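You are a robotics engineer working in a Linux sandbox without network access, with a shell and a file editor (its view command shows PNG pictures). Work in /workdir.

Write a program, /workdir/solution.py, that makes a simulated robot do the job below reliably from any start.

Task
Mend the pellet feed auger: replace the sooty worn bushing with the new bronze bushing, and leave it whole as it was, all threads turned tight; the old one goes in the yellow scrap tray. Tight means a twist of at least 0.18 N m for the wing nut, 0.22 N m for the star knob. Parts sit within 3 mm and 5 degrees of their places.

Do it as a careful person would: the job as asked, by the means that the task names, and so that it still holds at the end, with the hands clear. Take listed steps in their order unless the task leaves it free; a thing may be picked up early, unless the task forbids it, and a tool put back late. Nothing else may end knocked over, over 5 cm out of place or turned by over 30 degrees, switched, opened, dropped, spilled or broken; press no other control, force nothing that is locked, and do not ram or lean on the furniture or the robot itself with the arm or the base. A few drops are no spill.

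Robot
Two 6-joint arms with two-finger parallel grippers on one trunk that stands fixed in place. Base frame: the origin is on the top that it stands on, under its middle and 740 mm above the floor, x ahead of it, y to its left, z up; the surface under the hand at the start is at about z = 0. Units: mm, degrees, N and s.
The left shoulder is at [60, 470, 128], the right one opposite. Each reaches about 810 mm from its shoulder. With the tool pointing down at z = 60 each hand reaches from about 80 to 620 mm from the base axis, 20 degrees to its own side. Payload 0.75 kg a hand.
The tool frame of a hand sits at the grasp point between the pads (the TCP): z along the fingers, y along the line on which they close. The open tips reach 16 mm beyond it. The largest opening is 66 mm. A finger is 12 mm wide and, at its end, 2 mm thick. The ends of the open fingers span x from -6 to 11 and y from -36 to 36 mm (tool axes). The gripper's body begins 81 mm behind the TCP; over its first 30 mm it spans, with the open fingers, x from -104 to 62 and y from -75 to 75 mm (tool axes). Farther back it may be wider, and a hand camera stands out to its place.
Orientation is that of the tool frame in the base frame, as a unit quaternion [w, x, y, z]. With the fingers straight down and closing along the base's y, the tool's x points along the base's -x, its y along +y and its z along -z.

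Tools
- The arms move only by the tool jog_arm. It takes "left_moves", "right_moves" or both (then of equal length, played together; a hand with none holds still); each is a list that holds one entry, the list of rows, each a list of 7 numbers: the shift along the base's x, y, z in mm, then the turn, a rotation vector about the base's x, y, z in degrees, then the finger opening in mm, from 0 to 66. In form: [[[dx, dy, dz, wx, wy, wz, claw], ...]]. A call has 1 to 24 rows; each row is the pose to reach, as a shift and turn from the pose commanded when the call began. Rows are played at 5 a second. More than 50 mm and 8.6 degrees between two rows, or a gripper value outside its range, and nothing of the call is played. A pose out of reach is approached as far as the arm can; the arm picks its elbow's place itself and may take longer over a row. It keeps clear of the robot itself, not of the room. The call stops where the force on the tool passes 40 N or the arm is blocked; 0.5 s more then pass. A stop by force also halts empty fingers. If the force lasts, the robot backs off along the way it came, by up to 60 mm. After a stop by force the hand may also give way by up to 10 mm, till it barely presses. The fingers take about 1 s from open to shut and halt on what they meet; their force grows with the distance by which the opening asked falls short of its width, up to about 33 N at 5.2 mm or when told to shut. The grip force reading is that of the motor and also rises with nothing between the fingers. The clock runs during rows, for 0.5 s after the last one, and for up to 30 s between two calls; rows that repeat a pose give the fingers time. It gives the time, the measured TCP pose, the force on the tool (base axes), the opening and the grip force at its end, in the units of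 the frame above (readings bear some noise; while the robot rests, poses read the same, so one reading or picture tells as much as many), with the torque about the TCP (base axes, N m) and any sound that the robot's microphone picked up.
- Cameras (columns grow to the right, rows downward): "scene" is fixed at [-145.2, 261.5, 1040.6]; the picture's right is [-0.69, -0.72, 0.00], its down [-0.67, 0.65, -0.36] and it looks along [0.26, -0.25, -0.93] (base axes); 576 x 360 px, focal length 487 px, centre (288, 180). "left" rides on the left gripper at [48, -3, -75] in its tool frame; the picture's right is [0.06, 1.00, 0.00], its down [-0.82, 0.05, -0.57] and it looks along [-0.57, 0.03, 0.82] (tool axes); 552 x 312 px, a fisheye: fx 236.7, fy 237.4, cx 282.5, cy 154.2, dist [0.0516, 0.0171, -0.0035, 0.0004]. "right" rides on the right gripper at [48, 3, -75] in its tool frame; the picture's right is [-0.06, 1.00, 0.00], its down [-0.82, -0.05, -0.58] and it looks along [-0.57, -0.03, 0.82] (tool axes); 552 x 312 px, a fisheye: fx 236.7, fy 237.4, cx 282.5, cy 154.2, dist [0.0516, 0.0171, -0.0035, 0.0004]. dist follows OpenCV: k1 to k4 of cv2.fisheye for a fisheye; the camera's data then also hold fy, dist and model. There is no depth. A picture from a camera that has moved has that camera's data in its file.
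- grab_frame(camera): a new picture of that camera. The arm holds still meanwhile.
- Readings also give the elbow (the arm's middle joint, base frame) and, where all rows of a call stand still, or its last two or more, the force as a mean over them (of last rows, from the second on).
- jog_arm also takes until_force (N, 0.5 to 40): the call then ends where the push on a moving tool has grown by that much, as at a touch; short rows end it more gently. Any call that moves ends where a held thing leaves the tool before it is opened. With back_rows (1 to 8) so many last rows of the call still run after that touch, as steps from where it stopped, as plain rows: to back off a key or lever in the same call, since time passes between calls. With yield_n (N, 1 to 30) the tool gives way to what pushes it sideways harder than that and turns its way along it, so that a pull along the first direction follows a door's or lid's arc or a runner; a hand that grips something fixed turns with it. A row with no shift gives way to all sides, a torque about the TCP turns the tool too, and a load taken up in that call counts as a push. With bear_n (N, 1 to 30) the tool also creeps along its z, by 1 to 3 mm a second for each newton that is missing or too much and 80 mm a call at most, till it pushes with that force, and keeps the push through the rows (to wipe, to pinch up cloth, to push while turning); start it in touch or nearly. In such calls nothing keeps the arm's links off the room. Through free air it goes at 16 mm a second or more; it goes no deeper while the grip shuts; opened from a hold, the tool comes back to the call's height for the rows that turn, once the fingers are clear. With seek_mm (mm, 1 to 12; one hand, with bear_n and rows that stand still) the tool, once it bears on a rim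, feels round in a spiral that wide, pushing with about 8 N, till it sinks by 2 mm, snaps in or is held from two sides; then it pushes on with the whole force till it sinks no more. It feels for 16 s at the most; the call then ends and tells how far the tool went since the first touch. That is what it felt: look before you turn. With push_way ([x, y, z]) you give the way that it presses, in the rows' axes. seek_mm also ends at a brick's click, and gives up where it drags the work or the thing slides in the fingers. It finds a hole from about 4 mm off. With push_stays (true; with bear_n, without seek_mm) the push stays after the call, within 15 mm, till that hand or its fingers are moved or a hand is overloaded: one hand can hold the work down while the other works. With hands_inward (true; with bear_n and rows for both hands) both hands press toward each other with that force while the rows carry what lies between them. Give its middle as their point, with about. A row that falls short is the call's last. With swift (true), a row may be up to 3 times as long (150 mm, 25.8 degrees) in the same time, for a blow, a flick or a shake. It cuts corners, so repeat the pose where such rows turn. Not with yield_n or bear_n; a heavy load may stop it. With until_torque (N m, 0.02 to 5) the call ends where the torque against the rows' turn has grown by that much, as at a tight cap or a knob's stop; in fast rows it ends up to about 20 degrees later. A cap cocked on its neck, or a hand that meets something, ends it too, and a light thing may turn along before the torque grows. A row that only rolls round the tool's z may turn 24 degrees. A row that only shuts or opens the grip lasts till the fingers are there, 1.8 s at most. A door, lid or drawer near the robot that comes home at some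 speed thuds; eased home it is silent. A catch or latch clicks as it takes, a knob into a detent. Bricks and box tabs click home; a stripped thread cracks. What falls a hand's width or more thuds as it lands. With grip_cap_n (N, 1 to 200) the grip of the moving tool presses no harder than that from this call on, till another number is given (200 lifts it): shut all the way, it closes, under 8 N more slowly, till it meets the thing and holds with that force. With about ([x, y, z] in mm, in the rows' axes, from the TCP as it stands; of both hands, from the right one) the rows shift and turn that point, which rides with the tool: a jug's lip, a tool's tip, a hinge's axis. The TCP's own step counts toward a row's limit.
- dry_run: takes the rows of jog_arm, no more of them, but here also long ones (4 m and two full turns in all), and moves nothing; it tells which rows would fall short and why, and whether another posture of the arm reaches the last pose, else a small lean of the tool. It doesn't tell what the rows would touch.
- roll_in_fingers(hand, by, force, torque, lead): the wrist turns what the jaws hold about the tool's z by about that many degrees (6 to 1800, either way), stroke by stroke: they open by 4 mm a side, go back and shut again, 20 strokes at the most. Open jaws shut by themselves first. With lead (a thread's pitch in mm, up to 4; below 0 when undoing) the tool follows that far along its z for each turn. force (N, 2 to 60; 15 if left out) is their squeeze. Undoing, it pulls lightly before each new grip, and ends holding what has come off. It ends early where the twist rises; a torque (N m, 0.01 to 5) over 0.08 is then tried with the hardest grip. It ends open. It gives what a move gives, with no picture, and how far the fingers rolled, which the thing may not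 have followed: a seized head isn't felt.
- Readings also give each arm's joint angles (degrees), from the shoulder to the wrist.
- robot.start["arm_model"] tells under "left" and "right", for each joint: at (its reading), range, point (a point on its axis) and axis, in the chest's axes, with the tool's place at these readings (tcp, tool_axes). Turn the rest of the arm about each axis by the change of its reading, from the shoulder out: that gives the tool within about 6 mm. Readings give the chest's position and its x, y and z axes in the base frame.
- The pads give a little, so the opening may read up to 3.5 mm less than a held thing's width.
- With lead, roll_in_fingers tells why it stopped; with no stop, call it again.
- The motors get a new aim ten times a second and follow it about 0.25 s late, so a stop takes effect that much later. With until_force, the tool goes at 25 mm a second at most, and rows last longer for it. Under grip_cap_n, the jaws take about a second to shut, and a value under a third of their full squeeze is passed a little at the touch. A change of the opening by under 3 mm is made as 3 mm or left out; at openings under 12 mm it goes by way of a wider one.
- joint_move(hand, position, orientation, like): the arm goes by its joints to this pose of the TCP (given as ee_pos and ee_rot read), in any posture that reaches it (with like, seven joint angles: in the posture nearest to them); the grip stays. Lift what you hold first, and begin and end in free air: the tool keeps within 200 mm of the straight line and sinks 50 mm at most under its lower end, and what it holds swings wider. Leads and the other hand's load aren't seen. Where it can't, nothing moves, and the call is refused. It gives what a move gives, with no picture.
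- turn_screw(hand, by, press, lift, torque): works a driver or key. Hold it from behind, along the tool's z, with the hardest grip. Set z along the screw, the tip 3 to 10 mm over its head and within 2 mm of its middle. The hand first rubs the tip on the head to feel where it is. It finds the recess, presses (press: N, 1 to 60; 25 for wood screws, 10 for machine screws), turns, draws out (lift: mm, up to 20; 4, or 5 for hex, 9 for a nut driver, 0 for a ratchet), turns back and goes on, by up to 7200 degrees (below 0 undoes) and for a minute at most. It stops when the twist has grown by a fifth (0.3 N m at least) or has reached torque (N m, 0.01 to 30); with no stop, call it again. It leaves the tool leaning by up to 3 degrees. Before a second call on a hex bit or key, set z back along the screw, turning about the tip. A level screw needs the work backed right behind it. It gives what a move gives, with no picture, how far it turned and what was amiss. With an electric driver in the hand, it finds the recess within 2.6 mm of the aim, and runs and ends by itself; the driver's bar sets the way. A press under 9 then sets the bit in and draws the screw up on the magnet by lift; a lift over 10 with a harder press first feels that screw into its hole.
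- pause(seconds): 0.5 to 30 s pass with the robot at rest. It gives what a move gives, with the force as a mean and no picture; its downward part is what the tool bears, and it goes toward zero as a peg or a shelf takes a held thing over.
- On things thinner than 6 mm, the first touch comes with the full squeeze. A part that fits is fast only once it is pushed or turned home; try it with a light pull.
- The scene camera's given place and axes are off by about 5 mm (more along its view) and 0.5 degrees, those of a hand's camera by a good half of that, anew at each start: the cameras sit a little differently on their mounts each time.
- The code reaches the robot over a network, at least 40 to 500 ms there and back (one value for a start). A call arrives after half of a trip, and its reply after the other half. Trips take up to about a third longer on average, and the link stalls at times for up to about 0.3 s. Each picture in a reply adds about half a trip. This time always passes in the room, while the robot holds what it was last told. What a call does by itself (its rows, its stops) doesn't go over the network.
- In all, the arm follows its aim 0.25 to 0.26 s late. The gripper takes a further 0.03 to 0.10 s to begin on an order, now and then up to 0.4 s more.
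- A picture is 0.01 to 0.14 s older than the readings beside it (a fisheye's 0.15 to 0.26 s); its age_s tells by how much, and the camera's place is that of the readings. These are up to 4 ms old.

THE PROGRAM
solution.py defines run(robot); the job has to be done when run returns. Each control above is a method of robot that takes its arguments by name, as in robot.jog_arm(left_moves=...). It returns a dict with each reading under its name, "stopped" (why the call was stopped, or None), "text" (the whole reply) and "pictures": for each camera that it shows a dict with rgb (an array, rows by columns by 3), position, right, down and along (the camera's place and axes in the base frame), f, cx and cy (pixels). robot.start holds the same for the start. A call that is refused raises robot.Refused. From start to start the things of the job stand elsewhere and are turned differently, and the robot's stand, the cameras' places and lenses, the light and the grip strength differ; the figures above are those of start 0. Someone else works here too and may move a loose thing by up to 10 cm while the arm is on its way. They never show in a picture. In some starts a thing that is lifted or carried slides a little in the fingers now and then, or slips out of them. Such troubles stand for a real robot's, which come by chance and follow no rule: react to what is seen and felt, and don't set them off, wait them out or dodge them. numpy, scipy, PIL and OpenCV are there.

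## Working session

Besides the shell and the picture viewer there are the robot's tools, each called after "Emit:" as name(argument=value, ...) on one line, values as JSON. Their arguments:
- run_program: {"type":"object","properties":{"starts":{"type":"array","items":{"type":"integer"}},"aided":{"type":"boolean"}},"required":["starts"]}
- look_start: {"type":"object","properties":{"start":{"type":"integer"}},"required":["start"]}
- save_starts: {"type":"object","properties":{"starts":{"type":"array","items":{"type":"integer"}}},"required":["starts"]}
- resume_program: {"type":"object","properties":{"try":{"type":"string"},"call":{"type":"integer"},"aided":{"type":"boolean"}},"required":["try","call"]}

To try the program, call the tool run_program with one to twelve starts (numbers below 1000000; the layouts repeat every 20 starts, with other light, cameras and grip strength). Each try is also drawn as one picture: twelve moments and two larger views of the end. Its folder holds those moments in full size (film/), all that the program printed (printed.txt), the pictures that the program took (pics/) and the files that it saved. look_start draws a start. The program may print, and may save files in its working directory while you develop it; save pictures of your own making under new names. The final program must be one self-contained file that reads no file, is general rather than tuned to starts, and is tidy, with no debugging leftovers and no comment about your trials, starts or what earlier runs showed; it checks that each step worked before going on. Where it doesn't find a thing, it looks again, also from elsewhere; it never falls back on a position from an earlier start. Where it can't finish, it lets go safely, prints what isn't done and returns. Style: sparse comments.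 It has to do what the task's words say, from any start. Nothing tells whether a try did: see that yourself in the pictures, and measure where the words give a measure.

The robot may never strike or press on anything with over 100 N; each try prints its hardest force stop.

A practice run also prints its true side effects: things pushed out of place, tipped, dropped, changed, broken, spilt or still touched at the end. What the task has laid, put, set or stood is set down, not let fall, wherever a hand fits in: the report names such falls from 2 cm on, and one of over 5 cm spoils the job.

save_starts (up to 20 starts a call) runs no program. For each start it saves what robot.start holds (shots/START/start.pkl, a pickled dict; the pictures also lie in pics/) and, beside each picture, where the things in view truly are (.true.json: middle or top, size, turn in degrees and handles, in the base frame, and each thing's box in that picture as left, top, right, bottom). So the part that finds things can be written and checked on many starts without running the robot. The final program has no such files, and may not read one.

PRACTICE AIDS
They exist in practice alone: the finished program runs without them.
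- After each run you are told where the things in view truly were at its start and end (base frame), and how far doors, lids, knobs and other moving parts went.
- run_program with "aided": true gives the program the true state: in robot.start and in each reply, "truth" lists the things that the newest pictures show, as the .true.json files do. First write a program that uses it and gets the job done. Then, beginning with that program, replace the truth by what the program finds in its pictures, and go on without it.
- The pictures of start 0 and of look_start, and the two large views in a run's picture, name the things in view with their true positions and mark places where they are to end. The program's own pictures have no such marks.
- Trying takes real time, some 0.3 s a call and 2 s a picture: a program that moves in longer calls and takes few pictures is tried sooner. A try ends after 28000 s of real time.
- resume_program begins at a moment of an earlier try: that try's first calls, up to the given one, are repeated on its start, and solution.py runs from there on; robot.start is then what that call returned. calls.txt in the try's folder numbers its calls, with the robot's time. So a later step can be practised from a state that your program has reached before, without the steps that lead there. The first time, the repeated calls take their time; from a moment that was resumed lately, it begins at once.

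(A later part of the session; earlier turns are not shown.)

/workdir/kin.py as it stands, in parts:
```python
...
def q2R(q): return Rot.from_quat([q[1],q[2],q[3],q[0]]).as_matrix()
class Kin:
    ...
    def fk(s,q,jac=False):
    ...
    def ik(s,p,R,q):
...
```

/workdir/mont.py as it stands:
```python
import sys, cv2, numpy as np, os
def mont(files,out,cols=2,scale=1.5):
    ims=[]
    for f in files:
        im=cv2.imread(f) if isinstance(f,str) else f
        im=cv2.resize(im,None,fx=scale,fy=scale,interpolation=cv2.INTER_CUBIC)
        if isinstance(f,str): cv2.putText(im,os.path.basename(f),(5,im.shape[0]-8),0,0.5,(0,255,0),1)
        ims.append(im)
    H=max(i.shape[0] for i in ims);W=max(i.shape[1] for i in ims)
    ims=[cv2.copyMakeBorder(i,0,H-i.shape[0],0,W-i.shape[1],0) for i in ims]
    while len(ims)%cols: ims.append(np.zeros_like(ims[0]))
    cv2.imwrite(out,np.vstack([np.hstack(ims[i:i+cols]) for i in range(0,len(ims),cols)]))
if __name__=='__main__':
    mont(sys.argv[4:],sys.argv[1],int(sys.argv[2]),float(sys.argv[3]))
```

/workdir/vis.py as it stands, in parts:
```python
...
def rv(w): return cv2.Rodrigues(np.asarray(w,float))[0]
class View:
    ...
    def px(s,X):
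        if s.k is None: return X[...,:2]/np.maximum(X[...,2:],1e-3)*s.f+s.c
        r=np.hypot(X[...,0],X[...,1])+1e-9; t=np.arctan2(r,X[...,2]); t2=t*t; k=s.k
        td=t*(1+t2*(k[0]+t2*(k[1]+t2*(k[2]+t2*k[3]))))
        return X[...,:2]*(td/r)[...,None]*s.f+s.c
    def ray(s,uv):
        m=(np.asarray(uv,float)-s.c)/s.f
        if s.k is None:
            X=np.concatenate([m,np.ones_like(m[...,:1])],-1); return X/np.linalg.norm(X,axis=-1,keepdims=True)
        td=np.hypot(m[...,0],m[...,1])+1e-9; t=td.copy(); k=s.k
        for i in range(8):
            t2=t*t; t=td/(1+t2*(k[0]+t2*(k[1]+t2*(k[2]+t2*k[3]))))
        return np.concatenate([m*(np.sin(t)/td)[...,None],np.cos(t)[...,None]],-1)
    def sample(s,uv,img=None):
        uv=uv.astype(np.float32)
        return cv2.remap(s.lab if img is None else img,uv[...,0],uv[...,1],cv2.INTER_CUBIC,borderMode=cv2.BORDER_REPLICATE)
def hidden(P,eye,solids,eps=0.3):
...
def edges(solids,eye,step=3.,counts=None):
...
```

```bash
cd /workdir; cat >> vis.py <<'E'
def finger_mask(v,Rc,pc,op,grow=3):
    m=np.zeros((v.h,v.w),np.uint8)
    V=np.array([(-34,9,-72),(-22,5.7,-40),(-1.5,0,16),(8.2,0,16),(8.2,2.1,16),(15.3,17.4,-20),(20,19,-24),(20,75,-24),(0,95,-60),(-34,60,-72)],float)
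    t=np.linspace(0,1,8,endpoint=False)[:,None,None]
    P=(V+t*(np.roll(V,-1,0)-V)).transpose(1,0,2).reshape(-1,3)
    for sg in(-1,1):
        Q=P.copy();Q[:,1]=sg*(Q[:,1]+op/2)
        cv2.fillPoly(m,[np.round(v.px((Q-pc)@Rc)).astype(np.int32)],1)
    yy,xx=np.mgrid[:v.h,:v.w]
    m[np.hypot(xx-v.c[0],yy-v.c[1])>268]=1
    m[:1]=1;m[-1:]=1
    return cv2.dilate(m,np.ones((2*grow+1,)*2,np.uint8))>0
def look(v,P,T,R,p):
    u=v.px((P-p)@R);w=v.px((P+T*.2-p)@R)-u;s=np.linalg.norm(w,axis=1);w/=s[:,None]+1e-9
    return u,np.c_[w[:,1],-w[:,0]],s*5
def candidates(v,u,n,L,K=3):
    t=np.arange(-L-1,L+1.1,.5);tg=np.c_[-n[:,1],n[:,0]]
    pr=sum(v.sample(u[:,None]+t[None,:,None]*n[:,None]+k*tg[:,None]) for k in(-1,0,1))/3
    g=np.linalg.norm(pr[:,2:]-pr[:,:-2],axis=2);t=t[1:-1]
    a,b,c=g[:,:-2],g[:,1:-1],g[:,2:]
    pk=np.where((b>a)&(b>=c),b,0);off=t[1:-1]+.25*(a-c)/np.minimum(a-2*b+c,-1e-6)
    k=np.argsort(-pk,1)[:,:K]
    return np.take_along_axis(off,k,1),np.take_along_axis(pk,k,1)
def free(v,u):
    i=np.round(u).astype(int);ok=(i[:,0]>=0)&(i[:,0]<v.w)&(i[:,1]>=0)&(i[:,1]<v.h)
    ok[ok]=~v.mask[i[ok,1],i[ok,0]];return ok
def coarse(v,u,n,L):
    gx=cv2.Sobel(v.lab,cv2.CV_32F,1,0)/8;gy=cv2.Sobel(v.lab,cv2.CV_32F,0,1)/8
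    b=np.round(np.arctan2(n[:,1],n[:,0])%np.pi/np.pi*12).astype(int)%12
    i=np.round(u).astype(int);S=np.zeros((2*L+1,2*L+1))
    for k in np.unique(b):
        a=k*np.pi/12;g=np.linalg.norm(gx*np.cos(a)+gy*np.sin(a),axis=2);o=np.linalg.norm(gy*np.cos(a)-gx*np.sin(a),axis=2)
        g=np.clip(g-o,0,None);g=(g/(g+2)).astype(np.float32);g[v.mask]=.1
        g=np.pad(cv2.GaussianBlur(g,(0,0),1.5),L,constant_values=.1)
        for x,y in i[b==k]: S+=g[y:y+2*L+1,x:x+2*L+1]
    y,x=np.unravel_index(S.argmax(),S.shape);return np.array([x-L,y-L]),S.max()/len(u)
E
cat > /tmp/ba.py <<'E'
import pickle,sys,time; sys.path.insert(0,'/workdir')
from kin import *; from vis import *
from mont import mont
np.set_printoptions(precision=2,suppress=True,linewidth=200)
_,cams,Rm,pm=pickle.load(open('/tmp/fing.pkl','rb'))
names='hu hv hz0 hz1 bu bv bz cr chu chv chz0 chz1 boltu boltv boltr boltz nutr nutz pu pv pz0'.split()
x0=np.array([70,35,78,94,85,55,4,30,22,70,40,78,71,42,5,8,7,126,70,20,106.])
def model(x):
    d=dict(zip(names,x)); g=type('o',(),d)
    S=[('box',(-g.pu,-g.pv,g.pz0),(g.pu,g.pv,116)),('box',(-g.hu,-g.hv,g.hz0),(g.hu,g.hv,g.hz1)),('box',(-g.bu,-g.bv,0),(g.bu,g.bv,g.bz)),('cyl',0,0,g.cr,g.bz,g.hz0),('box',(-g.chu,20,g.chz0),(g.chu,g.chv,g.chz1)),('cyl',55,0,g.nutr,116,g.nutz),('cyl',-55,0,g.nutr,116,g.nutz)]
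    S+=[('cyl',a*g.boltu,b*g.boltv,g.boltr,g.boltz-.01,g.boltz) for a in(-1,1) for b in(-1,1)]
    return S
OCC=[('cyl',0,0,28,135,151),('cyl',0,0,18,150,180),('cyl',0,0,7,116,136)]+[('box',(s*55+a,-3,117),(s*55+a+11,3,136)) for s in(-1,1) for a in(-18,7)]
Ra=rv([0,0,-np.pi/2]);D=[]
for st in (3,19):
    m,c,log=pickle.load(open(f'runs/005_start{st}/log.pkl','rb'))
    Rc=Rm['left']@rv(cams[2*st,3:]*np.pi/180);pc=pm['left']+cams[2*st,:3]
    for i in range(43 if st==3 else 38):
        v=View(log[i]['pic']);r=log[i]['read'];v.mask=finger_mask(v,Rc,pc,r['left_opening'])
        Rt=v.R@Rm['left'].T;pt=v.p-Rt@pm['left']
        D.append(dict(v=v,st=st,i=i,r=r,Rt=Rt,pt=pt,Rc=Rc,pc=pc,c=c,R=Ra.T@Rt@Rc,p=Ra.T@(pt+Rt@pc-c)))
x=x0.copy()
def vis(d,x):
    S=model(x);P,T,I,cn=edges(S,d['p'],2.5);u,n,s=look(d['v'],P,T,d['R'],d['p'])
    ok=~hidden(P,d['p'],S+OCC)&free(d['v'],u)&(s>.25);return P,T,I,cn,u,n,ok
for d in D:
  for L in (25,6):
    P,T,I,cn,u,n,ok=vis(d,x);sh,sc=coarse(d['v'],u[ok],n[ok],L)
    m=np.median(u[ok],0);a=d['v'].ray(m);b=d['v'].ray(m+sh);d['R']=d['R']@rv(np.cross(b,a))
for it,(L,fx) in enumerate([(8,0),(8,0),(6,0),(6,1),(6,1),(5,1),(4,1),(4,1),(3,1),(3,1),(2,1),(2,1),(2,1),(2,1),(2,1),(2,1)]):
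    Hx=np.diag(1/np.r_[np.full(len(x)-3,5.),np.full(3,1e-3)]**2) if fx else np.eye(len(x))*1e9;bx=Hx@(x0-x)*fx;keep=[];E=[]
    for d in D:
        v=d['v'];P,T,I,cn,u,n,ok=vis(d,x);P,T,u,n=P[ok],T[ok],u[ok],n[ok]
        off,g=candidates(v,u,n,L);sg=max(L/3,.5)
        w=np.clip((g-1)/5,0,1)/(1+(off/sg)**2)**2;k=w.argmax(1);e=off[np.arange(len(k)),k];w=w.max(1)
        J=[]
        for j in range(6):
            dd=np.eye(6)[j]*1e-2;J.append(((v.px((P-d['p']-dd[:3])@(rv(dd[3:]*np.pi/180)@d['R']))-u)*n).sum(1)*100)
        J=np.array(J).T
        G=np.array([((v.px((edges(model(x+np.eye(len(x))[j]*.01),d['p'],2.5,cn)[0][ok]-d['p'])@d['R'])-u)*n).sum(1)*100 for j in range(len(x))]).T if fx else np.zeros((len(P),len(x)))
        A=np.linalg.inv(J.T@(J*w[:,None])+np.eye(6)*.05);B=J.T@(G*w[:,None]);b=J.T@(w*e)
        Hx=Hx+G.T@(G*w[:,None])-B.T@A@B;bx=bx+G.T@(w*e)-B.T@A@b;keep.append((A,B,b));E.append(np.mean((np.abs(e)<.7)&(w>.1)));d['q']=E[-1];d['sd']=np.sqrt(np.diag(A))*.3;d['n']=len(P)
    dx=np.linalg.solve(Hx,bx);x+=dx
    for d,(A,B,b) in zip(D,keep):
        s=A@(b-B@dx);d['p']=d['p']+s[:3];d['R']=rv(s[3:]*np.pi/180)@d['R']
    if it%3==0: print(L,np.mean(E).round(3),np.min(E).round(2),x)
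print(dict(zip(names,x.round(2).tolist())))
pickle.dump([{k:v for k,v in d.items() if k!='v'} for d in D],open('/tmp/ba.pkl','wb'))
out=[]
for i in (9,20,37,39,42,2,50,60,70):
    d=D[i];v=d['v'];P,T,I,cn,u,n,ok=vis(d,x)
    im=v.rgb[:,:,::-1].copy();im[v.mask,0]=120;im=cv2.resize(im,None,fx=2,fy=2,interpolation=cv2.INTER_CUBIC)
    for q in u[ok]: cv2.circle(im,tuple(np.round(q*2+.5).astype(int)),1,(0,255,0),-1)
    out.append(im[:,250:850])
mont(out,'/tmp/a.png',3,0.9)
E
time python3 /tmp/ba.py
```

```text
8 0.309 0.14 [ 70.  35.  78.  94.  85.  55.   4.  30.  22.  70.  40.  78.  71.  42.   5.   8.   7. 126.  70.  20. 106.]
6 0.524 0.3 [ 69.89  35.25  79.66  93.51  85.34  56.11   2.86  29.78  22.36  71.8   37.05  72.6   70.67  41.92   4.6    7.14   7.04 125.88  70.    20.   106.  ]
4 0.681 0.3 [ 69.86  35.59  80.23  93.69  85.75  57.51   1.83  29.2   23.14  74.86  25.06  64.6   70.55  42.48   4.51   7.02   7.15 125.85  70.    20.   106.  ]
3 0.762 0.29 [ 69.84  35.83  80.24  94.24  86.03  58.54   1.28  29.41  23.43  75.47  21.1   62.33  70.64  43.41   4.58   7.14   7.19 125.92  70.    20.   106.  ]
2 0.784 0.45 [ 69.92  35.97  79.76  94.07  86.43  59.7    0.43  29.83  23.49  75.37  19.68  61.09  70.86  44.37   4.63   6.91   7.21 126.12  70.    20.   106.  ]
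2 0.793 0.53 [ 70.01  36.04  79.3   93.74  86.57  60.64   0.28  30.4   23.46  75.17  18.67  60.19  70.93  45.24   4.65   7.02   7.19 126.29  70.    20.   106.  ]
{'hu': 70.01, 'hv': 36.04, 'hz0': 79.3, 'hz1': 93.74, 'bu': 86.57, 'bv': 60.64, 'bz': 0.28, 'cr': 30.4, 'chu': 23.46, 'chv': 75.17, 'chz0': 18.67, 'chz1': 60.19, 'boltu': 70.93, 'boltv': 45.24, 'boltr': 4.65, 'boltz': 7.02, 'nutr': 7.19, 'nutz': 126.29, 'pu': 70.0, 'pv': 20.0, 'pz0': 106.0}
real	1m17.944s
user	1m13.654s
sys	0m4.464s
```

View /tmp/a.png

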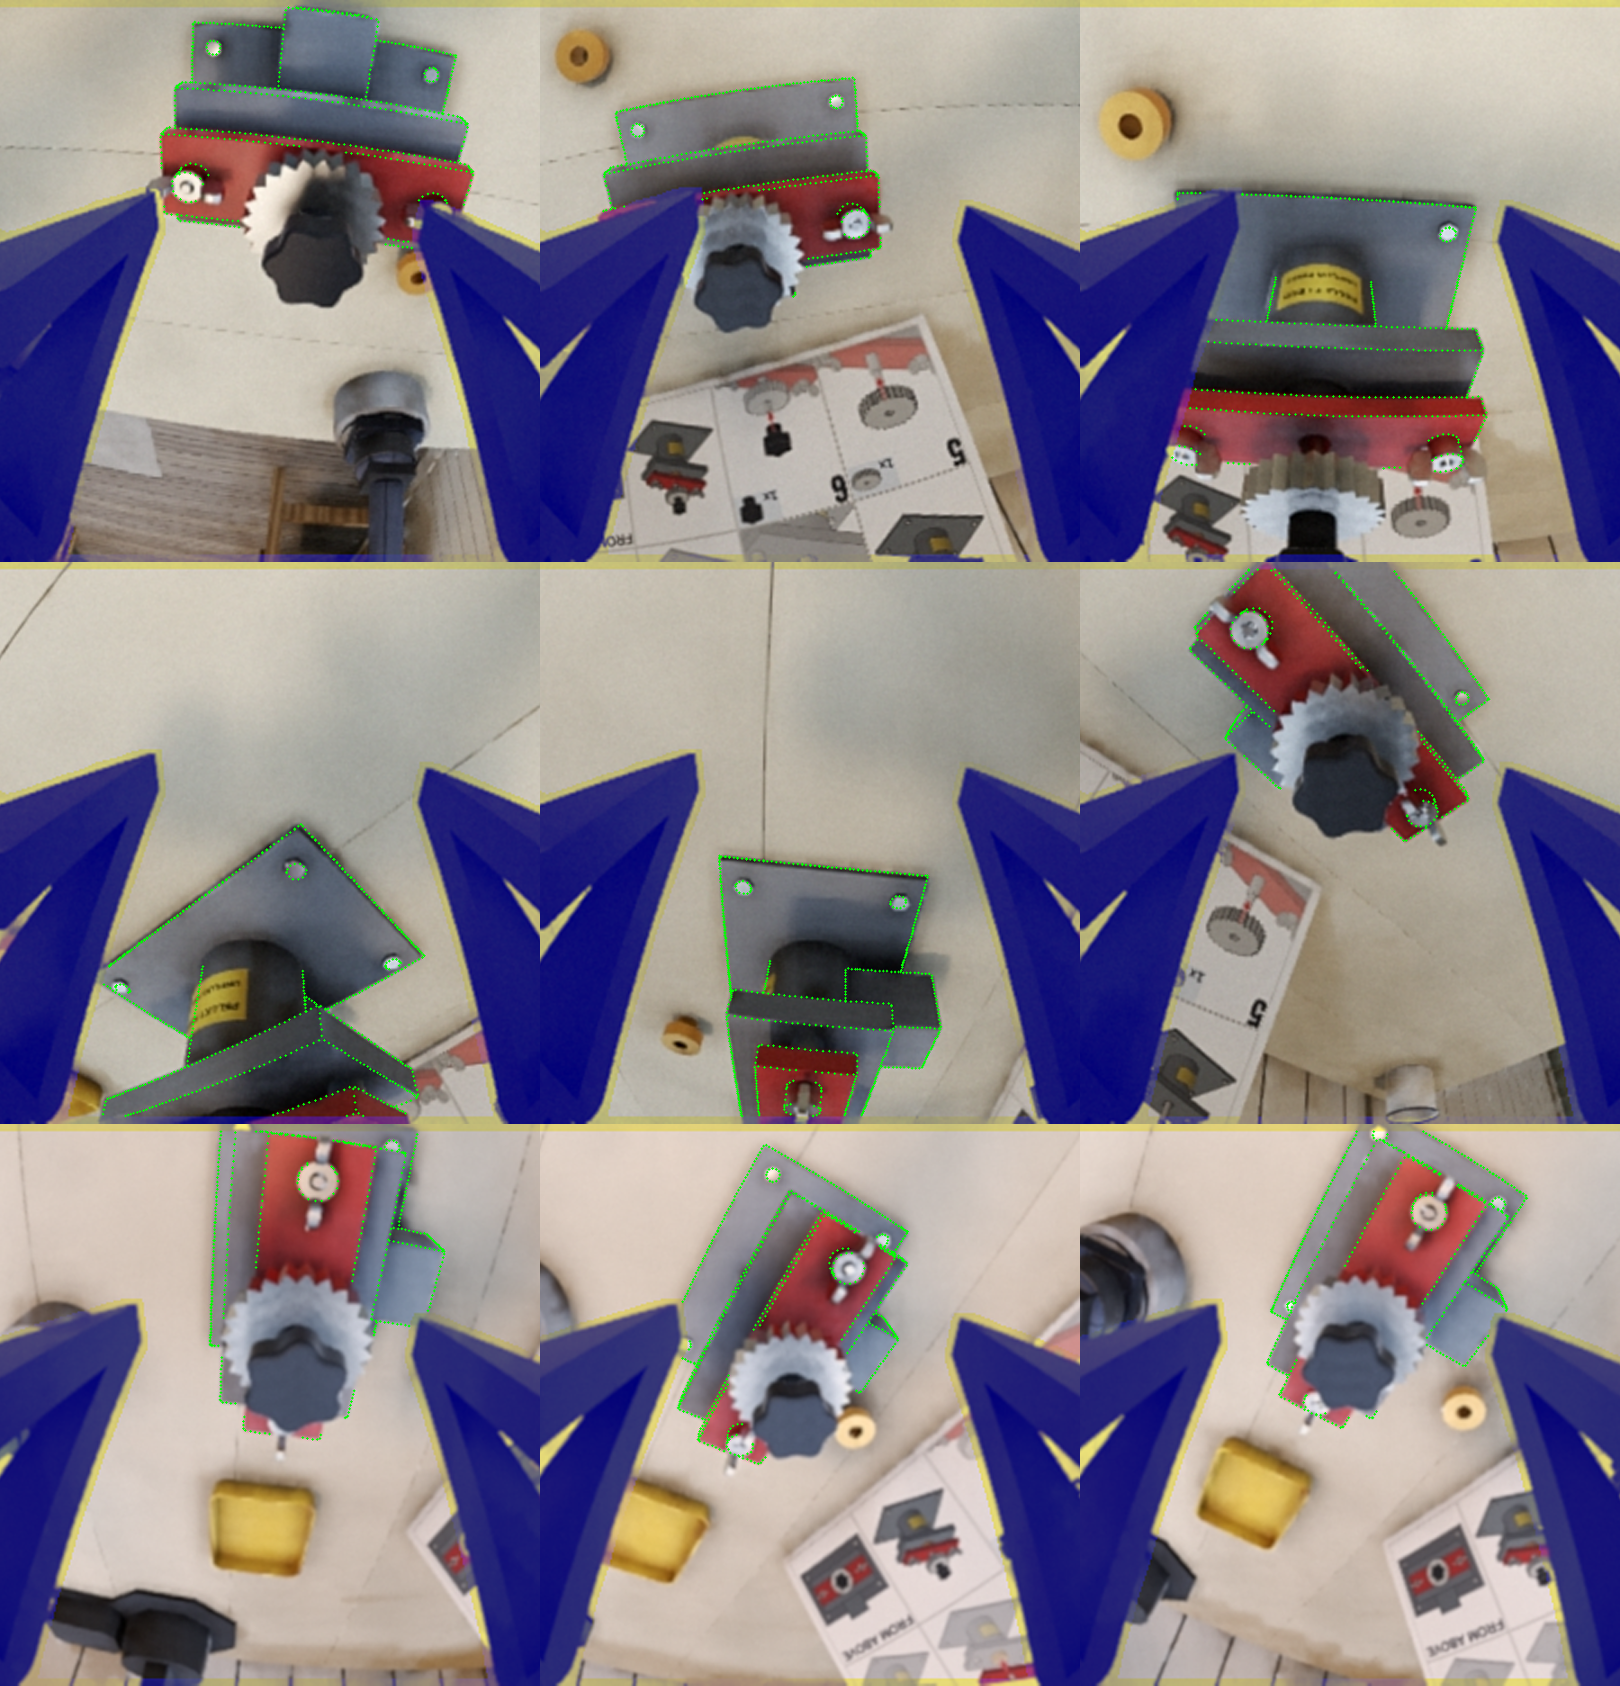

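```bash
cd /workdir; sed -i 's/^x0=np.array.*/x0=np.array([70,36,80,94,85,60,4,30,23,75,18,60,70,45,4.6,8,7,126,70,20,106.])/' /tmp/ba.py; sed -i 's/^    Hx=np.diag(1\/np.r_\[np.full(len(x)-3,5.),np.full(3,1e-3)\]\*\*2)/    Hx=np.diag(1\/np.r_[np.full(6,5.),1e-3,np.full(len(x)-10,5.),np.full(3,1e-3)]**2)/' /tmp/ba.py; sed -i 's/\[(8,0),(8,0),(6,0),(6,1),(6,1),(5,1),(4,1),(4,1),(3,1),(3,1),/[(8,0),(8,0),(8,0),(6,0),(6,0),(6,0),(5,0),(4,0),(4,0),(3,0),(3,0),(3,1),(3,1),/' /tmp/ba.py; python3 /tmp/ba.py | tail -3
cat > /tmp/a.py <<'E'
import pickle,sys,time; sys.path.insert(0,'/workdir')
from kin import *; from vis import *
np.set_printoptions(precision=2,suppress=True,linewidth=200)
D=pickle.load(open('/tmp/ba.pkl','rb'));Ra=rv([0,0,-np.pi/2])
for d in D[::2]:
    Rt=Ra@d['R']@d['Rc'].T;pt=Ra@d['p']+d['c']-Rt@d['pc']
    print(d['st'],d['i'],'q%.2f'%d['q'],d['n'],'dp',pt-d['pt'],'dR',Rot.from_matrix(Rt@d['Rt'].T).as_rotvec(degrees=True),'sd',d['sd'][[2,3,4]],np.array(d['r']['left_joint angles']).round(0).astype(int))
E
python3 /tmp/a.py
```

```text
2 0.842 0.71 [ 69.93  35.96  79.86  93.98  85.52  60.36   4.    30.63  23.21  74.45  20.13  61.31  70.31  45.22   4.66   9.71   7.18 126.23  70.    20.   106.  ]
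2 0.841 0.7 [ 69.92  35.96  79.86  93.99  85.52  60.37   4.    30.73  23.21  74.42  20.16  61.36  70.29  45.21   4.66   9.83   7.18 126.23  70.    20.   106.  ]
{'hu': 69.92, 'hv': 35.96, 'hz0': 79.86, 'hz1': 93.99, 'bu': 85.52, 'bv': 60.37, 'bz': 4.0, 'cr': 30.73, 'chu': 23.21, 'chv': 74.42, 'chz0': 20.16, 'chz1': 61.36, 'boltu': 70.29, 'boltv': 45.21, 'boltr': 4.66, 'boltz': 9.83, 'nutr': 7.18, 'nutz': 126.23, 'pu': 70.0, 'pv': 20.0, 'pz0': 106.0}
3 0 q0.82 475 dp [4.31 5.13 0.73] dR [2.12 0.57 2.12] sd [0.14 0.05 0.05] [ 58  16   0  54   0 110  58]
3 2 q0.76 520 dp [4.47 5.45 0.65] dR [2.23 0.08 1.91] sd [0.09 0.02 0.04] [ 62  14   0  75  -1  92 106]
3 4 q0.82 527 dp [4.51 5.58 0.72] dR [2.26 0.11 1.88] sd [0.09 0.02 0.03] [ 61  15   0  74  -1  92 107]
3 6 q0.79 570 dp [3.91 5.06 0.72] dR [2.23 0.5  1.85] sd [0.08 0.02 0.03] [59  9  0 82  1 90 14]
3 8 q0.85 584 dp [4.21 4.96 1.11] dR [2.4  0.9  1.84] sd [0.08 0.03 0.03] [ 54  12   0  76   1  93 -80]
3 10 q0.86 587 dp [4.08 5.18 0.76] dR [2.45 0.89 1.82] sd [0.08 0.03 0.03] [ 54  14   0  76   1  93 -82]
3 12 q0.80 571 dp [3.83 5.21 0.83] dR [2.26 0.47 1.73] sd [0.08 0.03 0.03] [58  9  0 82  1 90 13]
3 14 q0.88 778 dp [4.11 4.94 2.13] dR [2.35 0.38 2.05] sd [0.09 0.02 0.03] [ 57   6   0  84  -1  99 -10]
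3 16 q0.88 544 dp [4.51 5.15 1.25] dR [1.83 0.43 2.25] sd [0.1  0.03 0.03] [ 59   5   0  85  -9  93 -18]
3 18 q0.78 608 dp [3.9  5.32 1.94] dR [ 2.56 -0.05  1.7 ] sd [0.1  0.03 0.04] [ 60  19   0  61   7 109  90]
3 20 q0.83 524 dp [3.94 5.21 2.16] dR [ 2.42 -0.04  1.79] sd [0.11 0.03 0.04] [ 61  11   0  76   1 102  51]
3 22 q0.93 592 dp [4.1  5.04 2.35] dR [2.26 0.32 2.1 ] sd [0.1  0.02 0.03] [ 57  18   0  62  -3 113 -19]
3 24 q0.89 673 dp [3.7  5.29 0.71] dR [2.06 1.16 1.79] sd [0.14 0.03 0.03] [ 49  -4   0  89   2  94 -22]
3 26 q0.82 841 dp [3.67 5.72 2.28] dR [2.43 0.68 1.55] sd [0.12 0.02 0.03] [51 -4  0 96  5 99 -6]
3 28 q0.90 568 dp [4.02 5.31 0.86] dR [2.32 0.84 1.79] sd [0.1  0.02 0.03] [ 54   8   0  84   2  92 -36]
3 30 q0.82 726 dp [3.63 5.36 0.96] dR [2.49 0.53 1.59] sd [0.1  0.03 0.03] [56 -3  0 94  8 93 23]
3 32 q0.94 617 dp [4.5  4.96 1.63] dR [2.29 0.44 2.03] sd [0.09 0.02 0.03] [ 57  14   0  73  -4 103 -42]
3 34 q0.83 649 dp [4.22 5.17 1.13] dR [2.21 0.4  1.86] sd [0.09 0.03 0.03] [60  6  0 82  0 93 14]
3 36 q0.94 563 dp [3.81 5.14 0.92] dR [2.46 1.03 1.61] sd [0.13 0.03 0.03] [ 50   2   0  86   6  98 -46]
3 38 q0.85 565 dp [ 4.72  5.37 -0.39] dR [ 2.22 -0.25  1.64] sd [0.05 0.03 0.03] [ 72   7   0 107   0  65  72]
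3 40 q0.77 447 dp [ 3.75  6.88 -0.37] dR [2.13 0.58 1.32] sd [0.27 0.05 0.04] [ 64  -4   0 132   1  51  19]
3 42 q0.88 639 dp [2.76 6.21 1.35] dR [2.11 1.44 1.45] sd [0.1  0.02 0.03] [ 39  -7   0 120   1  69 -51]
19 1 q0.82 571 dp [-5.46  0.3   1.62] dR [-0.86  1.74  3.01] sd [0.08 0.03 0.04] [74  3  0 90  0 88 74]
19 3 q0.91 374 dp [-3.87  0.3   1.25] dR [-0.59  1.89  2.96] sd [0.13 0.02 0.06] [ 73   9   0  81  -1  91 162]
19 5 q0.81 571 dp [-5.64  0.66  1.52] dR [-0.91  1.72  2.97] sd [0.08 0.02 0.04] [75  3  0 90 -1 88 75]
19 7 q0.93 422 dp [-4.57  0.36  1.23] dR [-1.13  2.16  3.03] sd [0.11 0.02 0.04] [ 69   0   0  93   1  88 -21]
19 9 q0.83 504 dp [-3.56  0.13  2.  ] dR [-0.83  2.12  2.92] sd [0.08 0.03 0.04] [  67    6    0   85    0   91 -113]
19 11 q0.93 433 dp [-4.66  0.4   1.15] dR [-1.13  2.11  3.1 ] sd [0.11 0.02 0.04] [ 69   0   0  93   1  88 -21]
19 13 q0.86 637 dp [-5.88  0.73  1.66] dR [-0.79  1.89  2.97] sd [0.08 0.03 0.03] [77  0  0 92  0 89 38]
19 15 q0.80 780 dp [-5.82  0.31  1.76] dR [-0.99  2.33  2.79] sd [0.13 0.03 0.03] [ 71 -19   0 107   3  90  -4]
19 17 q0.79 728 dp [-5.63  1.06  0.34] dR [-1.11  1.94  2.9 ] sd [0.09 0.03 0.03] [77 -2  0 92 -8 95 12]
19 19 q0.83 547 dp [-5.73  0.15  2.31] dR [-0.41  1.42  2.92] sd [0.11 0.03 0.06] [ 76   9   0  79   7 102  88]
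19 21 q0.85 647 dp [-6.32  0.44  1.73] dR [-0.76  1.72  2.86] sd [0.12 0.03 0.03] [77 -5  0 92  0 98 52]
19 23 q0.87 534 dp [-4.69  0.49  0.96] dR [-0.93  1.57  2.7 ] sd [0.1  0.03 0.04] [ 70  10   0  75  -4 108 -47]
19 25 q0.84 663 dp [-6.31  0.75  1.43] dR [-0.78  1.56  2.9 ] sd [0.09 0.03 0.03] [77 -1  0 93  0 98 41]
19 27 q0.89 555 dp [-4.57 -0.16  1.91] dR [-1.08  2.11  2.96] sd [0.1  0.02 0.03] [66 -1  0 91  6 92 -3]
19 29 q0.81 796 dp [-6.5   0.19  2.18] dR [-0.61  1.87  2.8 ] sd [0.11 0.03 0.03] [76 -8  0 95  6 97 30]
19 31 q0.83 616 dp [-6.43  0.32  1.79] dR [-0.67  1.78  2.98] sd [0.11 0.03 0.04] [77 -4  0 94  2 90 63]
19 33 q0.87 736 dp [-6.17  0.7   1.96] dR [-0.71  1.82  2.91] sd [0.09 0.03 0.03] [77 -4  0 94  4 95 28]
19 35 q0.83 671 dp [-6.    0.75  1.39] dR [-0.85  1.85  2.84] sd [0.09 0.03 0.03] [77 -1  0 90  0 93 37]
19 37 q0.73 748 dp [-7.3  -4.64  3.41] dR [0.52 2.04 3.35] sd [0.13 0.03 0.04] [ 77 -15   0 106   5  89  22]
```

```bash
cd /workdir; cat > /tmp/a.py <<'E'
import pickle,sys,time; sys.path.insert(0,'/workdir')
from kin import *; from vis import *
np.set_printoptions(precision=2,suppress=True,linewidth=200)
DD=pickle.load(open('/tmp/ba.pkl','rb'));Ra=rv([0,0,-np.pi/2])
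for st in (3,19):
    m=pickle.load(open(f'runs/005_start{st}/log.pkl','rb'))[0];K=Kin(m['left'])
    D=[d for d in DD if d['st']==st and not(st==19 and d['i']==37)]
    rows=[]
    for d in D:
        Rt=Ra@d['R']@d['Rc'].T;pt=Ra@d['p']+d['c']-Rt@d['pc']
        e=np.r_[pt-d['pt'],Rot.from_matrix(Rt@d['Rt'].T).as_rotvec(degrees=True)]
        q=K.ik(d['pt'],d['Rt'],np.array(d['r']['left_joint angles'])[K.idx]);J=K.fk(q,True)[2]
        F=np.r_[d['r']['left_force'],d['r']['left_torque']];tau=J[:3].T@F[:3]*180/np.pi/1000+J[3:].T@F[3:]
        rows.append((e,J,q,tau,d))
    W=np.array([1,1,1,5,5,5.])
    def sk(v): return np.array([[0,-v[2],v[1]],[v[2],0,-v[0]],[-v[1],v[0],0]])
    def blocks(J,q,tau,d):
        T=np.zeros((6,6));T[:3,:3]=d['Rt'];T[3:,3:]=d['Rt']
        B=np.eye(6);B[:3,3:]=-sk(d['pt']-d['c']-[0,0,100])*np.pi/180
        r=np.radians(q)
        return dict(off=J,tool=T,base=B[:,[0,1,2,5]],tilt=B[:,3:5],const=np.eye(6),gain=J*((q-np.array([60,10,80,0,95,0]))/100),fric=J*tau,grav=np.c_[J[:,1]*np.sin(r[1]),J[:,2]*np.cos(r[1]+r[2]-np.pi/2)])
    for names in (['const'],['off'],['off','tool'],['off','tool','base'],['off','tool','base','tilt'],['off','tool','base','gain'],['off','tool','base','fric'],['off','tool','base','grav'],['off','tool','fric','gain']):
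        A=np.vstack([np.hstack([blocks(*r[1:])[n] for n in names])*W[:,None] for r in rows]);b=np.concatenate([r[0]*W for r in rows])
        x=np.linalg.solve(A.T@A+np.eye(A.shape[1])*.02,A.T@b);res=(b-A@x).reshape(-1,6)/W
        print(st,names,res.std(0),'\n      ',x)
E
python3 /tmp/a.py
```

```text
3 ['const'] [0.57 0.44 0.78 0.18 0.5  0.2 ] 
       [4.14 5.44 1.08 2.26 0.38 1.81]
3 ['off'] [0.45 1.19 0.65 0.11 0.22 0.05] 
       [-0.54  0.92 -1.31 -0.79  2.53  1.32]
3 ['off', 'tool'] [0.46 0.71 0.76 0.08 0.11 0.06] 
       [-0.45  1.02 -0.89 -0.86  2.14  0.71  0.08  0.75 -2.91  0.18 -0.15 -0.71]
3 ['off', 'tool', 'base'] [0.31 0.42 0.48 0.06 0.09 0.05] 
       [-0.43  0.36 -0.14 -0.8   2.06  1.08  0.48 -0.02 -0.44  0.19 -0.16 -1.08  2.21 -3.23  1.83 -0.74]
3 ['off', 'tool', 'base', 'tilt'] [0.31 0.42 0.48 0.06 0.09 0.05] 
       [-0.45  0.41 -0.14 -0.78  2.06  1.07  0.48 -0.01 -0.46  0.19 -0.16 -1.08  2.23 -3.26  2.17 -0.74 -0.03 -0.05]
3 ['off', 'tool', 'base', 'gain'] [0.25 0.29 0.34 0.06 0.09 0.05] 
       [-0.43  0.64 -0.58 -0.8   2.22  1.08  0.2  -0.03  0.11  0.19 -0.18 -1.08  1.5  -2.09  2.09 -0.74  0.21  0.32  0.65 -0.05  0.53  0.03]
3 ['off', 'tool', 'base', 'fric'] [0.31 0.43 0.48 0.06 0.09 0.05] 
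       [-0.43  0.36 -0.14 -0.8   2.06  1.08  0.48 -0.02 -0.45  0.19 -0.16 -1.08  2.22 -3.26  1.79 -0.74  0.   -0.    0.   -0.01 -0.    0.45]
3 ['off', 'tool', 'base', 'grav'] [0.3  0.37 0.38 0.07 0.09 0.05] 
       [-0.44  0.5   0.31 -0.8   2.16  1.09  0.43 -0.03 -0.17  0.19 -0.17 -1.09  1.88 -2.71  1.8  -0.75 -0.12 -0.69]
3 ['off', 'tool', 'fric', 'gain'] [0.49 0.55 0.37 0.08 0.12 0.05] 
       [-0.45  1.09 -1.13 -0.85  2.31  0.71  0.1   0.81 -2.33  0.18 -0.18 -0.71  0.01 -0.   -0.    0.    0.    0.65 -0.22  0.11  0.82  0.14  0.8   0.  ]
19 ['const'] [0.75 0.36 0.57 0.19 0.21 0.18] 
       [-5.25  0.35  1.66 -0.9   1.88  2.9 ]
19 ['off'] [0.65 0.31 0.42 0.11 0.21 0.06] 
       [-0.47 -0.57  0.38  2.23 -0.11  2.46]
19 ['off', 'tool'] [0.4  0.34 0.34 0.09 0.07 0.06] 
       [-0.48 -0.4   0.25  2.19  0.01  1.22  0.67 -0.1  -0.31  0.15 -0.22 -1.22]
19 ['off', 'tool', 'base'] [0.32 0.25 0.26 0.09 0.08 0.06] 
       [-0.47  0.12 -0.14  2.17 -0.12  1.1   0.51  0.05 -0.15  0.15 -0.21 -1.1  -0.9   2.71  1.33  0.25]
19 ['off', 'tool', 'base', 'tilt'] [0.28 0.23 0.27 0.07 0.06 0.06] 
       [-0.58  1.03 -0.14  2.29 -0.06  1.08  0.45  0.05 -0.34  0.15 -0.16 -1.08 -0.61  1.95  7.28  0.18 -0.91 -0.44]
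19 ['off', 'tool', 'base', 'gain'] [0.26 0.23 0.23 0.08 0.07 0.06] 
       [-0.54  0.37 -0.5   2.17 -0.07  1.07  0.33  0.06  0.02  0.15 -0.24 -1.07 -1.39  4.11  1.59  0.3   0.53 -0.25  0.44  0.18  0.28  0.03]
19 ['off', 'tool', 'base', 'fric'] [0.31 0.25 0.26 0.08 0.08 0.06] 
       [-0.48  0.11 -0.18  2.17 -0.09  1.12  0.52  0.03  0.08  0.15 -0.21 -1.12 -0.9   2.72  1.45  0.2  -0.07  0.04 -0.    0.07  0.01  0.63]
19 ['off', 'tool', 'base', 'grav'] [0.27 0.26 0.24 0.08 0.07 0.06] 
       [-0.48  0.37 -1.76  2.17 -0.11  1.07  0.51  0.07 -0.26  0.15 -0.23 -1.07 -1.34  3.94  1.47  0.29 -0.33  1.37]
19 ['off', 'tool', 'fric', 'gain'] [0.27 0.25 0.32 0.09 0.08 0.07] 
       [-0.63 -0.43  0.12  2.18  0.16  1.22  0.46 -0.15  0.53  0.16 -0.21 -1.22 -0.05  0.04  0.    0.08 -0.    0.17  1.25  0.05 -0.08  0.15 -0.28  0.06]
```

```bash
cd /workdir; cat > /tmp/a.py <<'E'
import pickle,sys; sys.path.insert(0,'/workdir')
from kin import *
import cv2
np.set_printoptions(precision=2,suppress=True,linewidth=200)
m,log=pickle.load(open('runs/004_start13/log.pkl','rb'))
K=Kin(m['left']);Q=[];C=[];T=[]
for i,r in enumerate(log):
    qr=np.array(r['left_joint angles'])[K.idx]
    qa=K.ik(np.array(r['left_ee_pos']),q2R(r['left_ee_rot']),qr);qc=K.ik(r['cp'],r['cR'],qr);J=K.fk(qa,True)[2]
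    F=np.r_[r['left_force'],r['left_torque']];T.append(J[:3].T@F[:3]*180/np.pi/1000+J[3:].T@F[3:]);Q.append(qa);C.append(qc)
Q,C,T=map(np.array,(Q,C,T))
img=np.full((6*170,1500,3),255,np.uint8)
for j in range(6):
    d=Q[:,j]-C[:,j];a,b=np.polyfit(T[:,j],d,1)
    print(j,'deg/Nm %.3f off %.2f resid %.3f'%(a,b,(d-a*T[:,j]-b).std()),'tau range',np.percentile(T[:,j],[5,95]),'dq',np.percentile(d,[5,95]))
    sc=70/max(1.,np.abs(C[:148,j]-C[0,j]).max())
    for y,col in ((C[:148,j]-C[0,j],(0,0,0)),(Q[:148,j]-C[0,j]-b,(0,0,255)),(T[:148,j]*a,(255,0,0))):
        cv2.polylines(img,[np.c_[np.arange(148)*10+5,85+170*j-y*sc].astype(np.int32)],False,col,1,cv2.LINE_AA)
cv2.imwrite('/tmp/a.png',img)
E
python3 /tmp/a.py
```

```text
0 deg/Nm 0.308 off 0.21 resid 0.182 tau range [-0.33  0.39] dq [-0.09  0.46]
1 deg/Nm -0.113 off 0.27 resid 0.607 tau range [-0.8   1.65] dq [-0.67  1.09]
2 deg/Nm 0.135 off 0.71 resid 0.274 tau range [-3.63  3.32] dq [-0.01  1.39]
3 deg/Nm 0.140 off -0.25 resid 0.132 tau range [-0.17  0.23] dq [-0.37  0.04]
4 deg/Nm -0.085 off -0.33 resid 0.227 tau range [-2.65  2.08] dq [-0.74  0.13]
5 deg/Nm 3.791 off 0.28 resid 0.190 tau range [-0.05  0.05] dq [-0.09  0.55]
```

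View /tmp/a.png

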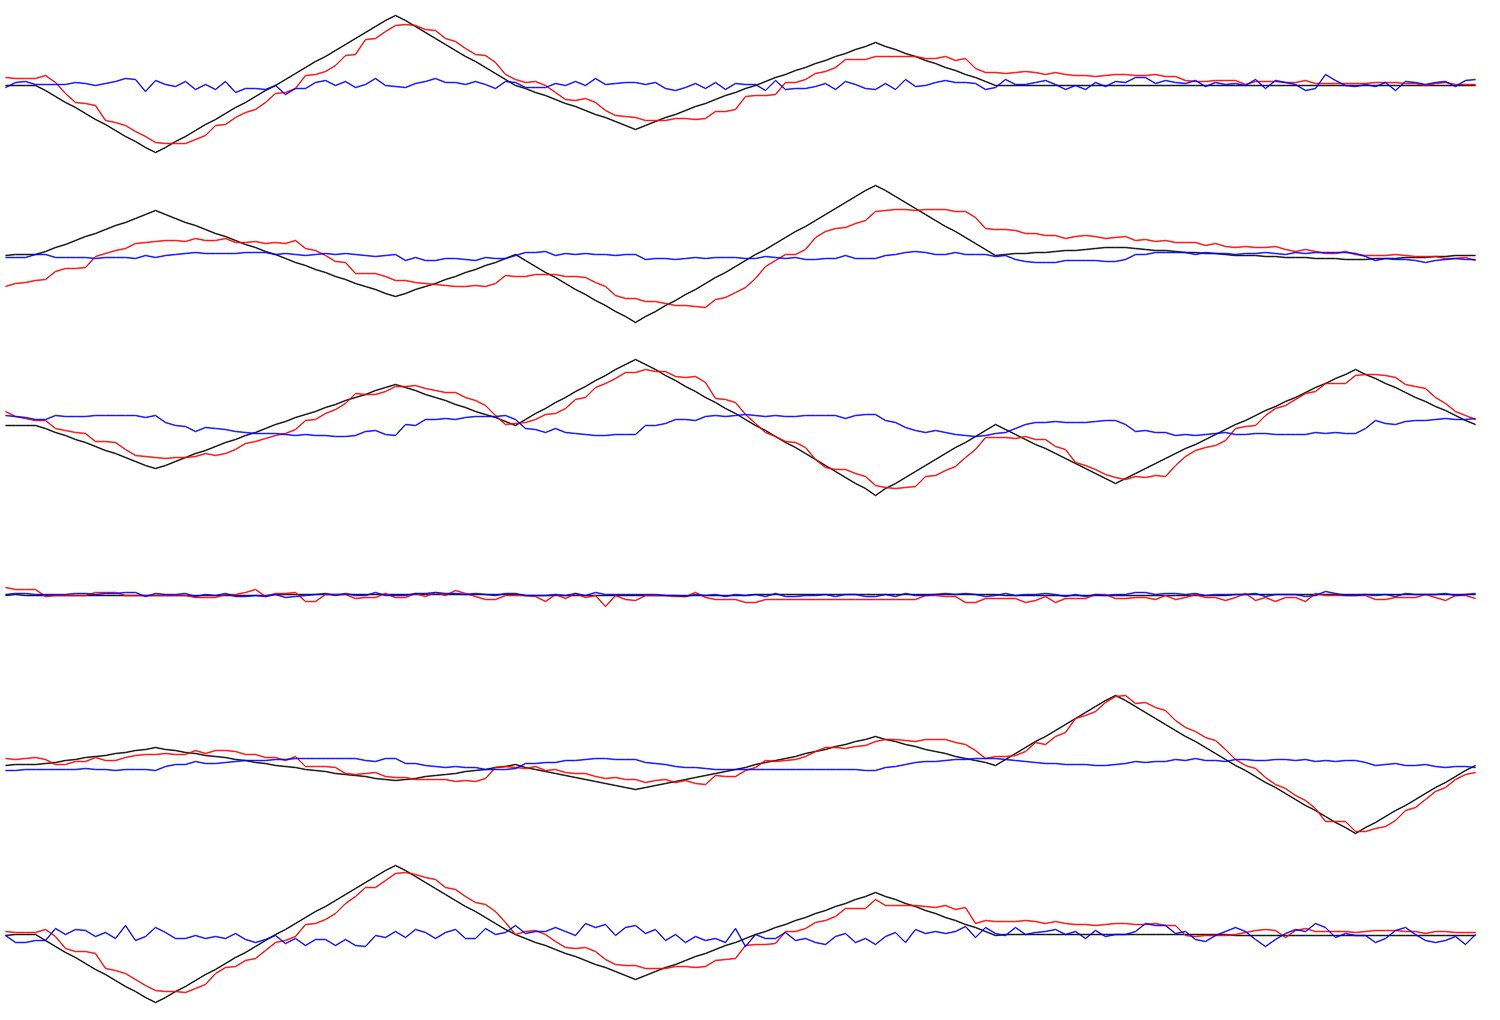

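```bash
cd /workdir; cat kin.py > solution.py; cat >> solution.py <<'E'
import pickle
DOWN=np.diag([-1.,1,-1])
def run(robot):
    s=robot.start;h='left';K=Kin(s['arm_model'][h])
    cp=np.array(s[h+'_ee_pos']); cR=q2R(s[h+'_ee_rot']);last=s
    def q(): return np.array(last[h+'_joint angles'])[K.idx]
    def send(rows):
        nonlocal last
        last=robot.jog_arm(left_moves=[[[float(x) for x in [*r,66]] for r in rows]])
    def err(p,R): return np.r_[p-last[h+'_ee_pos'],Rot.from_matrix(R@q2R(last[h+'_ee_rot']).T).as_rotvec(degrees=True)]
    def go(p,R,v=12):
        e=err(p,R);n=int(max(2,np.ceil(np.linalg.norm(e[:3])/v),np.ceil(np.linalg.norm(e[3:])/5)));n=min(n,23)
        send([e*(i+1)/n for i in range(n)])
    rng=np.random.default_rng(0);P=np.array([285,110,230.]);go(P,DOWN);out={}
    amp=np.array([.35,1.0,.8,.35,.5,.35])
    for mode in ('plain','d1','d2','d1s','jump','pulse'):
        out[mode]=[]
        for k in range(7):
            p=P+rng.uniform(-25,25,3);R=Rot.from_rotvec(rng.uniform(-4,4,3),degrees=True).as_matrix()@DOWN
            q0=q();go(p,R);E=[err(p,R)];sg=np.sign(q()-q0)
            for it in range(6):
                e=E[-1];J=K.fk(q(),True)[2];a=J@(amp*[1,1,-1,1,1,1])
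                if mode=='plain': send([e,e])
                elif mode=='d1': send([e*(it>0)+a*1.5*(-1)**i*(1-i/10) for i in range(11)])
                elif mode=='d2': send([e*(it>0)+a*1.2*(-1)**(i//2)*(1-(i//2)/6) for i in range(13)])
                elif mode=='d1s': send([e*(it>0)+a*.9*(-1)**i*(1-i/6) for i in range(7)])
                elif mode=='jump':
                    eq=np.linalg.solve(J,e);want=np.where(np.abs(eq)>.04,np.sign(eq),sg*.7)
                    d=J@(eq*.8+(want-sg)*amp*.5);sg=want;send([d,d])
                elif mode=='pulse':
                    eq=np.linalg.solve(J,e);d=J@(np.clip(eq*4,-amp*.7,amp*.7));send([e+d,e+d,e])
                E.append(err(p,R))
            out[mode].append(E)
    pickle.dump(out,open('log.pkl','wb'))
E
```

```text
(no output)
```

Emit:
run_program(starts=[13], aided=true)

```text
start 13: the program ran to its end; ended at 601 s after 295 calls; force stops 0; side effects: none; picture: runs/007_start13/film.png
truly, at the start (base frame, mm): new bronze bushing middle [364.0, 222.0, 12.0], turned 61.0 degrees; retainer plate middle [285.0, 110.0, 111.0], turned -90.0 degrees; drive gear middle [285.0, 110.0, 143.0], turned -90.0 degrees; wing nut middle [285.0, 165.0, 126.0], turned -90.0 degrees; wing nut middle [285.0, 55.0, 126.0], turned -90.0 degrees; star knob middle [285.0, 110.0, 164.0], turned -90.0 degrees; yellow scrap tray inside top [280.0, -180.0, 4.0], turned -90.0 degrees; leaflet middle [562.0, 78.0, 133.0], turned -96.0 degrees; yellow scrap tray middle [280.0, -180.0, 13.0], turned -90.0 degrees
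truly, at the end (base frame, mm): new bronze bushing middle [364.0, 222.0, 12.0], turned 61.0 degrees; retainer plate middle [285.0, 110.0, 111.0], turned -90.0 degrees; drive gear middle [285.0, 110.0, 143.0], turned -90.0 degrees; wing nut middle [285.0, 165.0, 126.0], turned -90.0 degrees; wing nut middle [285.0, 55.0, 126.0], turned -90.0 degrees; star knob middle [285.0, 110.0, 164.0], turned -90.0 degrees; yellow scrap tray inside top [280.0, -180.0, 4.0], turned -90.0 degrees; leaflet middle [562.0, 78.0, 133.0], turned -96.0 degrees; yellow scrap tray middle [280.0, -180.0, 13.0], turned -90.0 degrees
```

```bash
cd /workdir; python3 -c "
import pickle,numpy as np
np.set_printoptions(precision=2,suppress=True,linewidth=200)
o=pickle.load(open('runs/007_start13/log.pkl','rb'))
for k,E in o.items():
    E=np.array(E);print(k,'xy',np.sqrt((E[:,:,:2]**2).sum(2).mean(0)),'z',np.sqrt((E[:,:,2]**2).mean(0)),'rot',np.sqrt((E[:,:,3:]**2).sum(2).mean(0)))
"
```

```text
plain xy [2.86 1.68 1.04 1.27 1.02 0.83 0.61] z [2.17 2.19 2.46 2.58 1.89 2.25 1.98] rot [0.72 0.33 0.47 0.39 0.44 0.39 0.36]
d1 xy [2.09 1.14 0.83 1.3  1.18 1.01 0.83] z [2.62 2.77 1.65 1.6  1.64 1.11 0.97] rot [0.77 0.58 0.21 0.23 0.31 0.31 0.27]
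d2 xy [2.06 1.19 1.08 1.23 0.89 0.94 1.24] z [4.64 1.61 1.5  1.24 1.68 1.32 1.74] rot [0.8  0.33 0.27 0.27 0.25 0.3  0.3 ]
d1s xy [2.88 1.45 1.21 0.89 0.91 0.87 0.75] z [3.91 1.79 2.56 1.42 2.16 1.08 1.47] rot [0.59 0.37 0.25 0.32 0.28 0.29 0.21]
jump xy [2.99 1.37 0.64 0.89 0.79 0.85 1.04] z [6.96 2.   1.71 1.61 0.95 0.6  2.08] rot [0.92 0.39 0.48 0.32 0.28 0.32 0.35]
pulse xy [3.04 1.6  1.56 0.85 1.07 1.35 1.66] z [4.18 4.77 2.12 1.76 2.08 1.28 1.67] rot [0.75 0.72 0.35 0.32 0.39 0.43 0.51]
```

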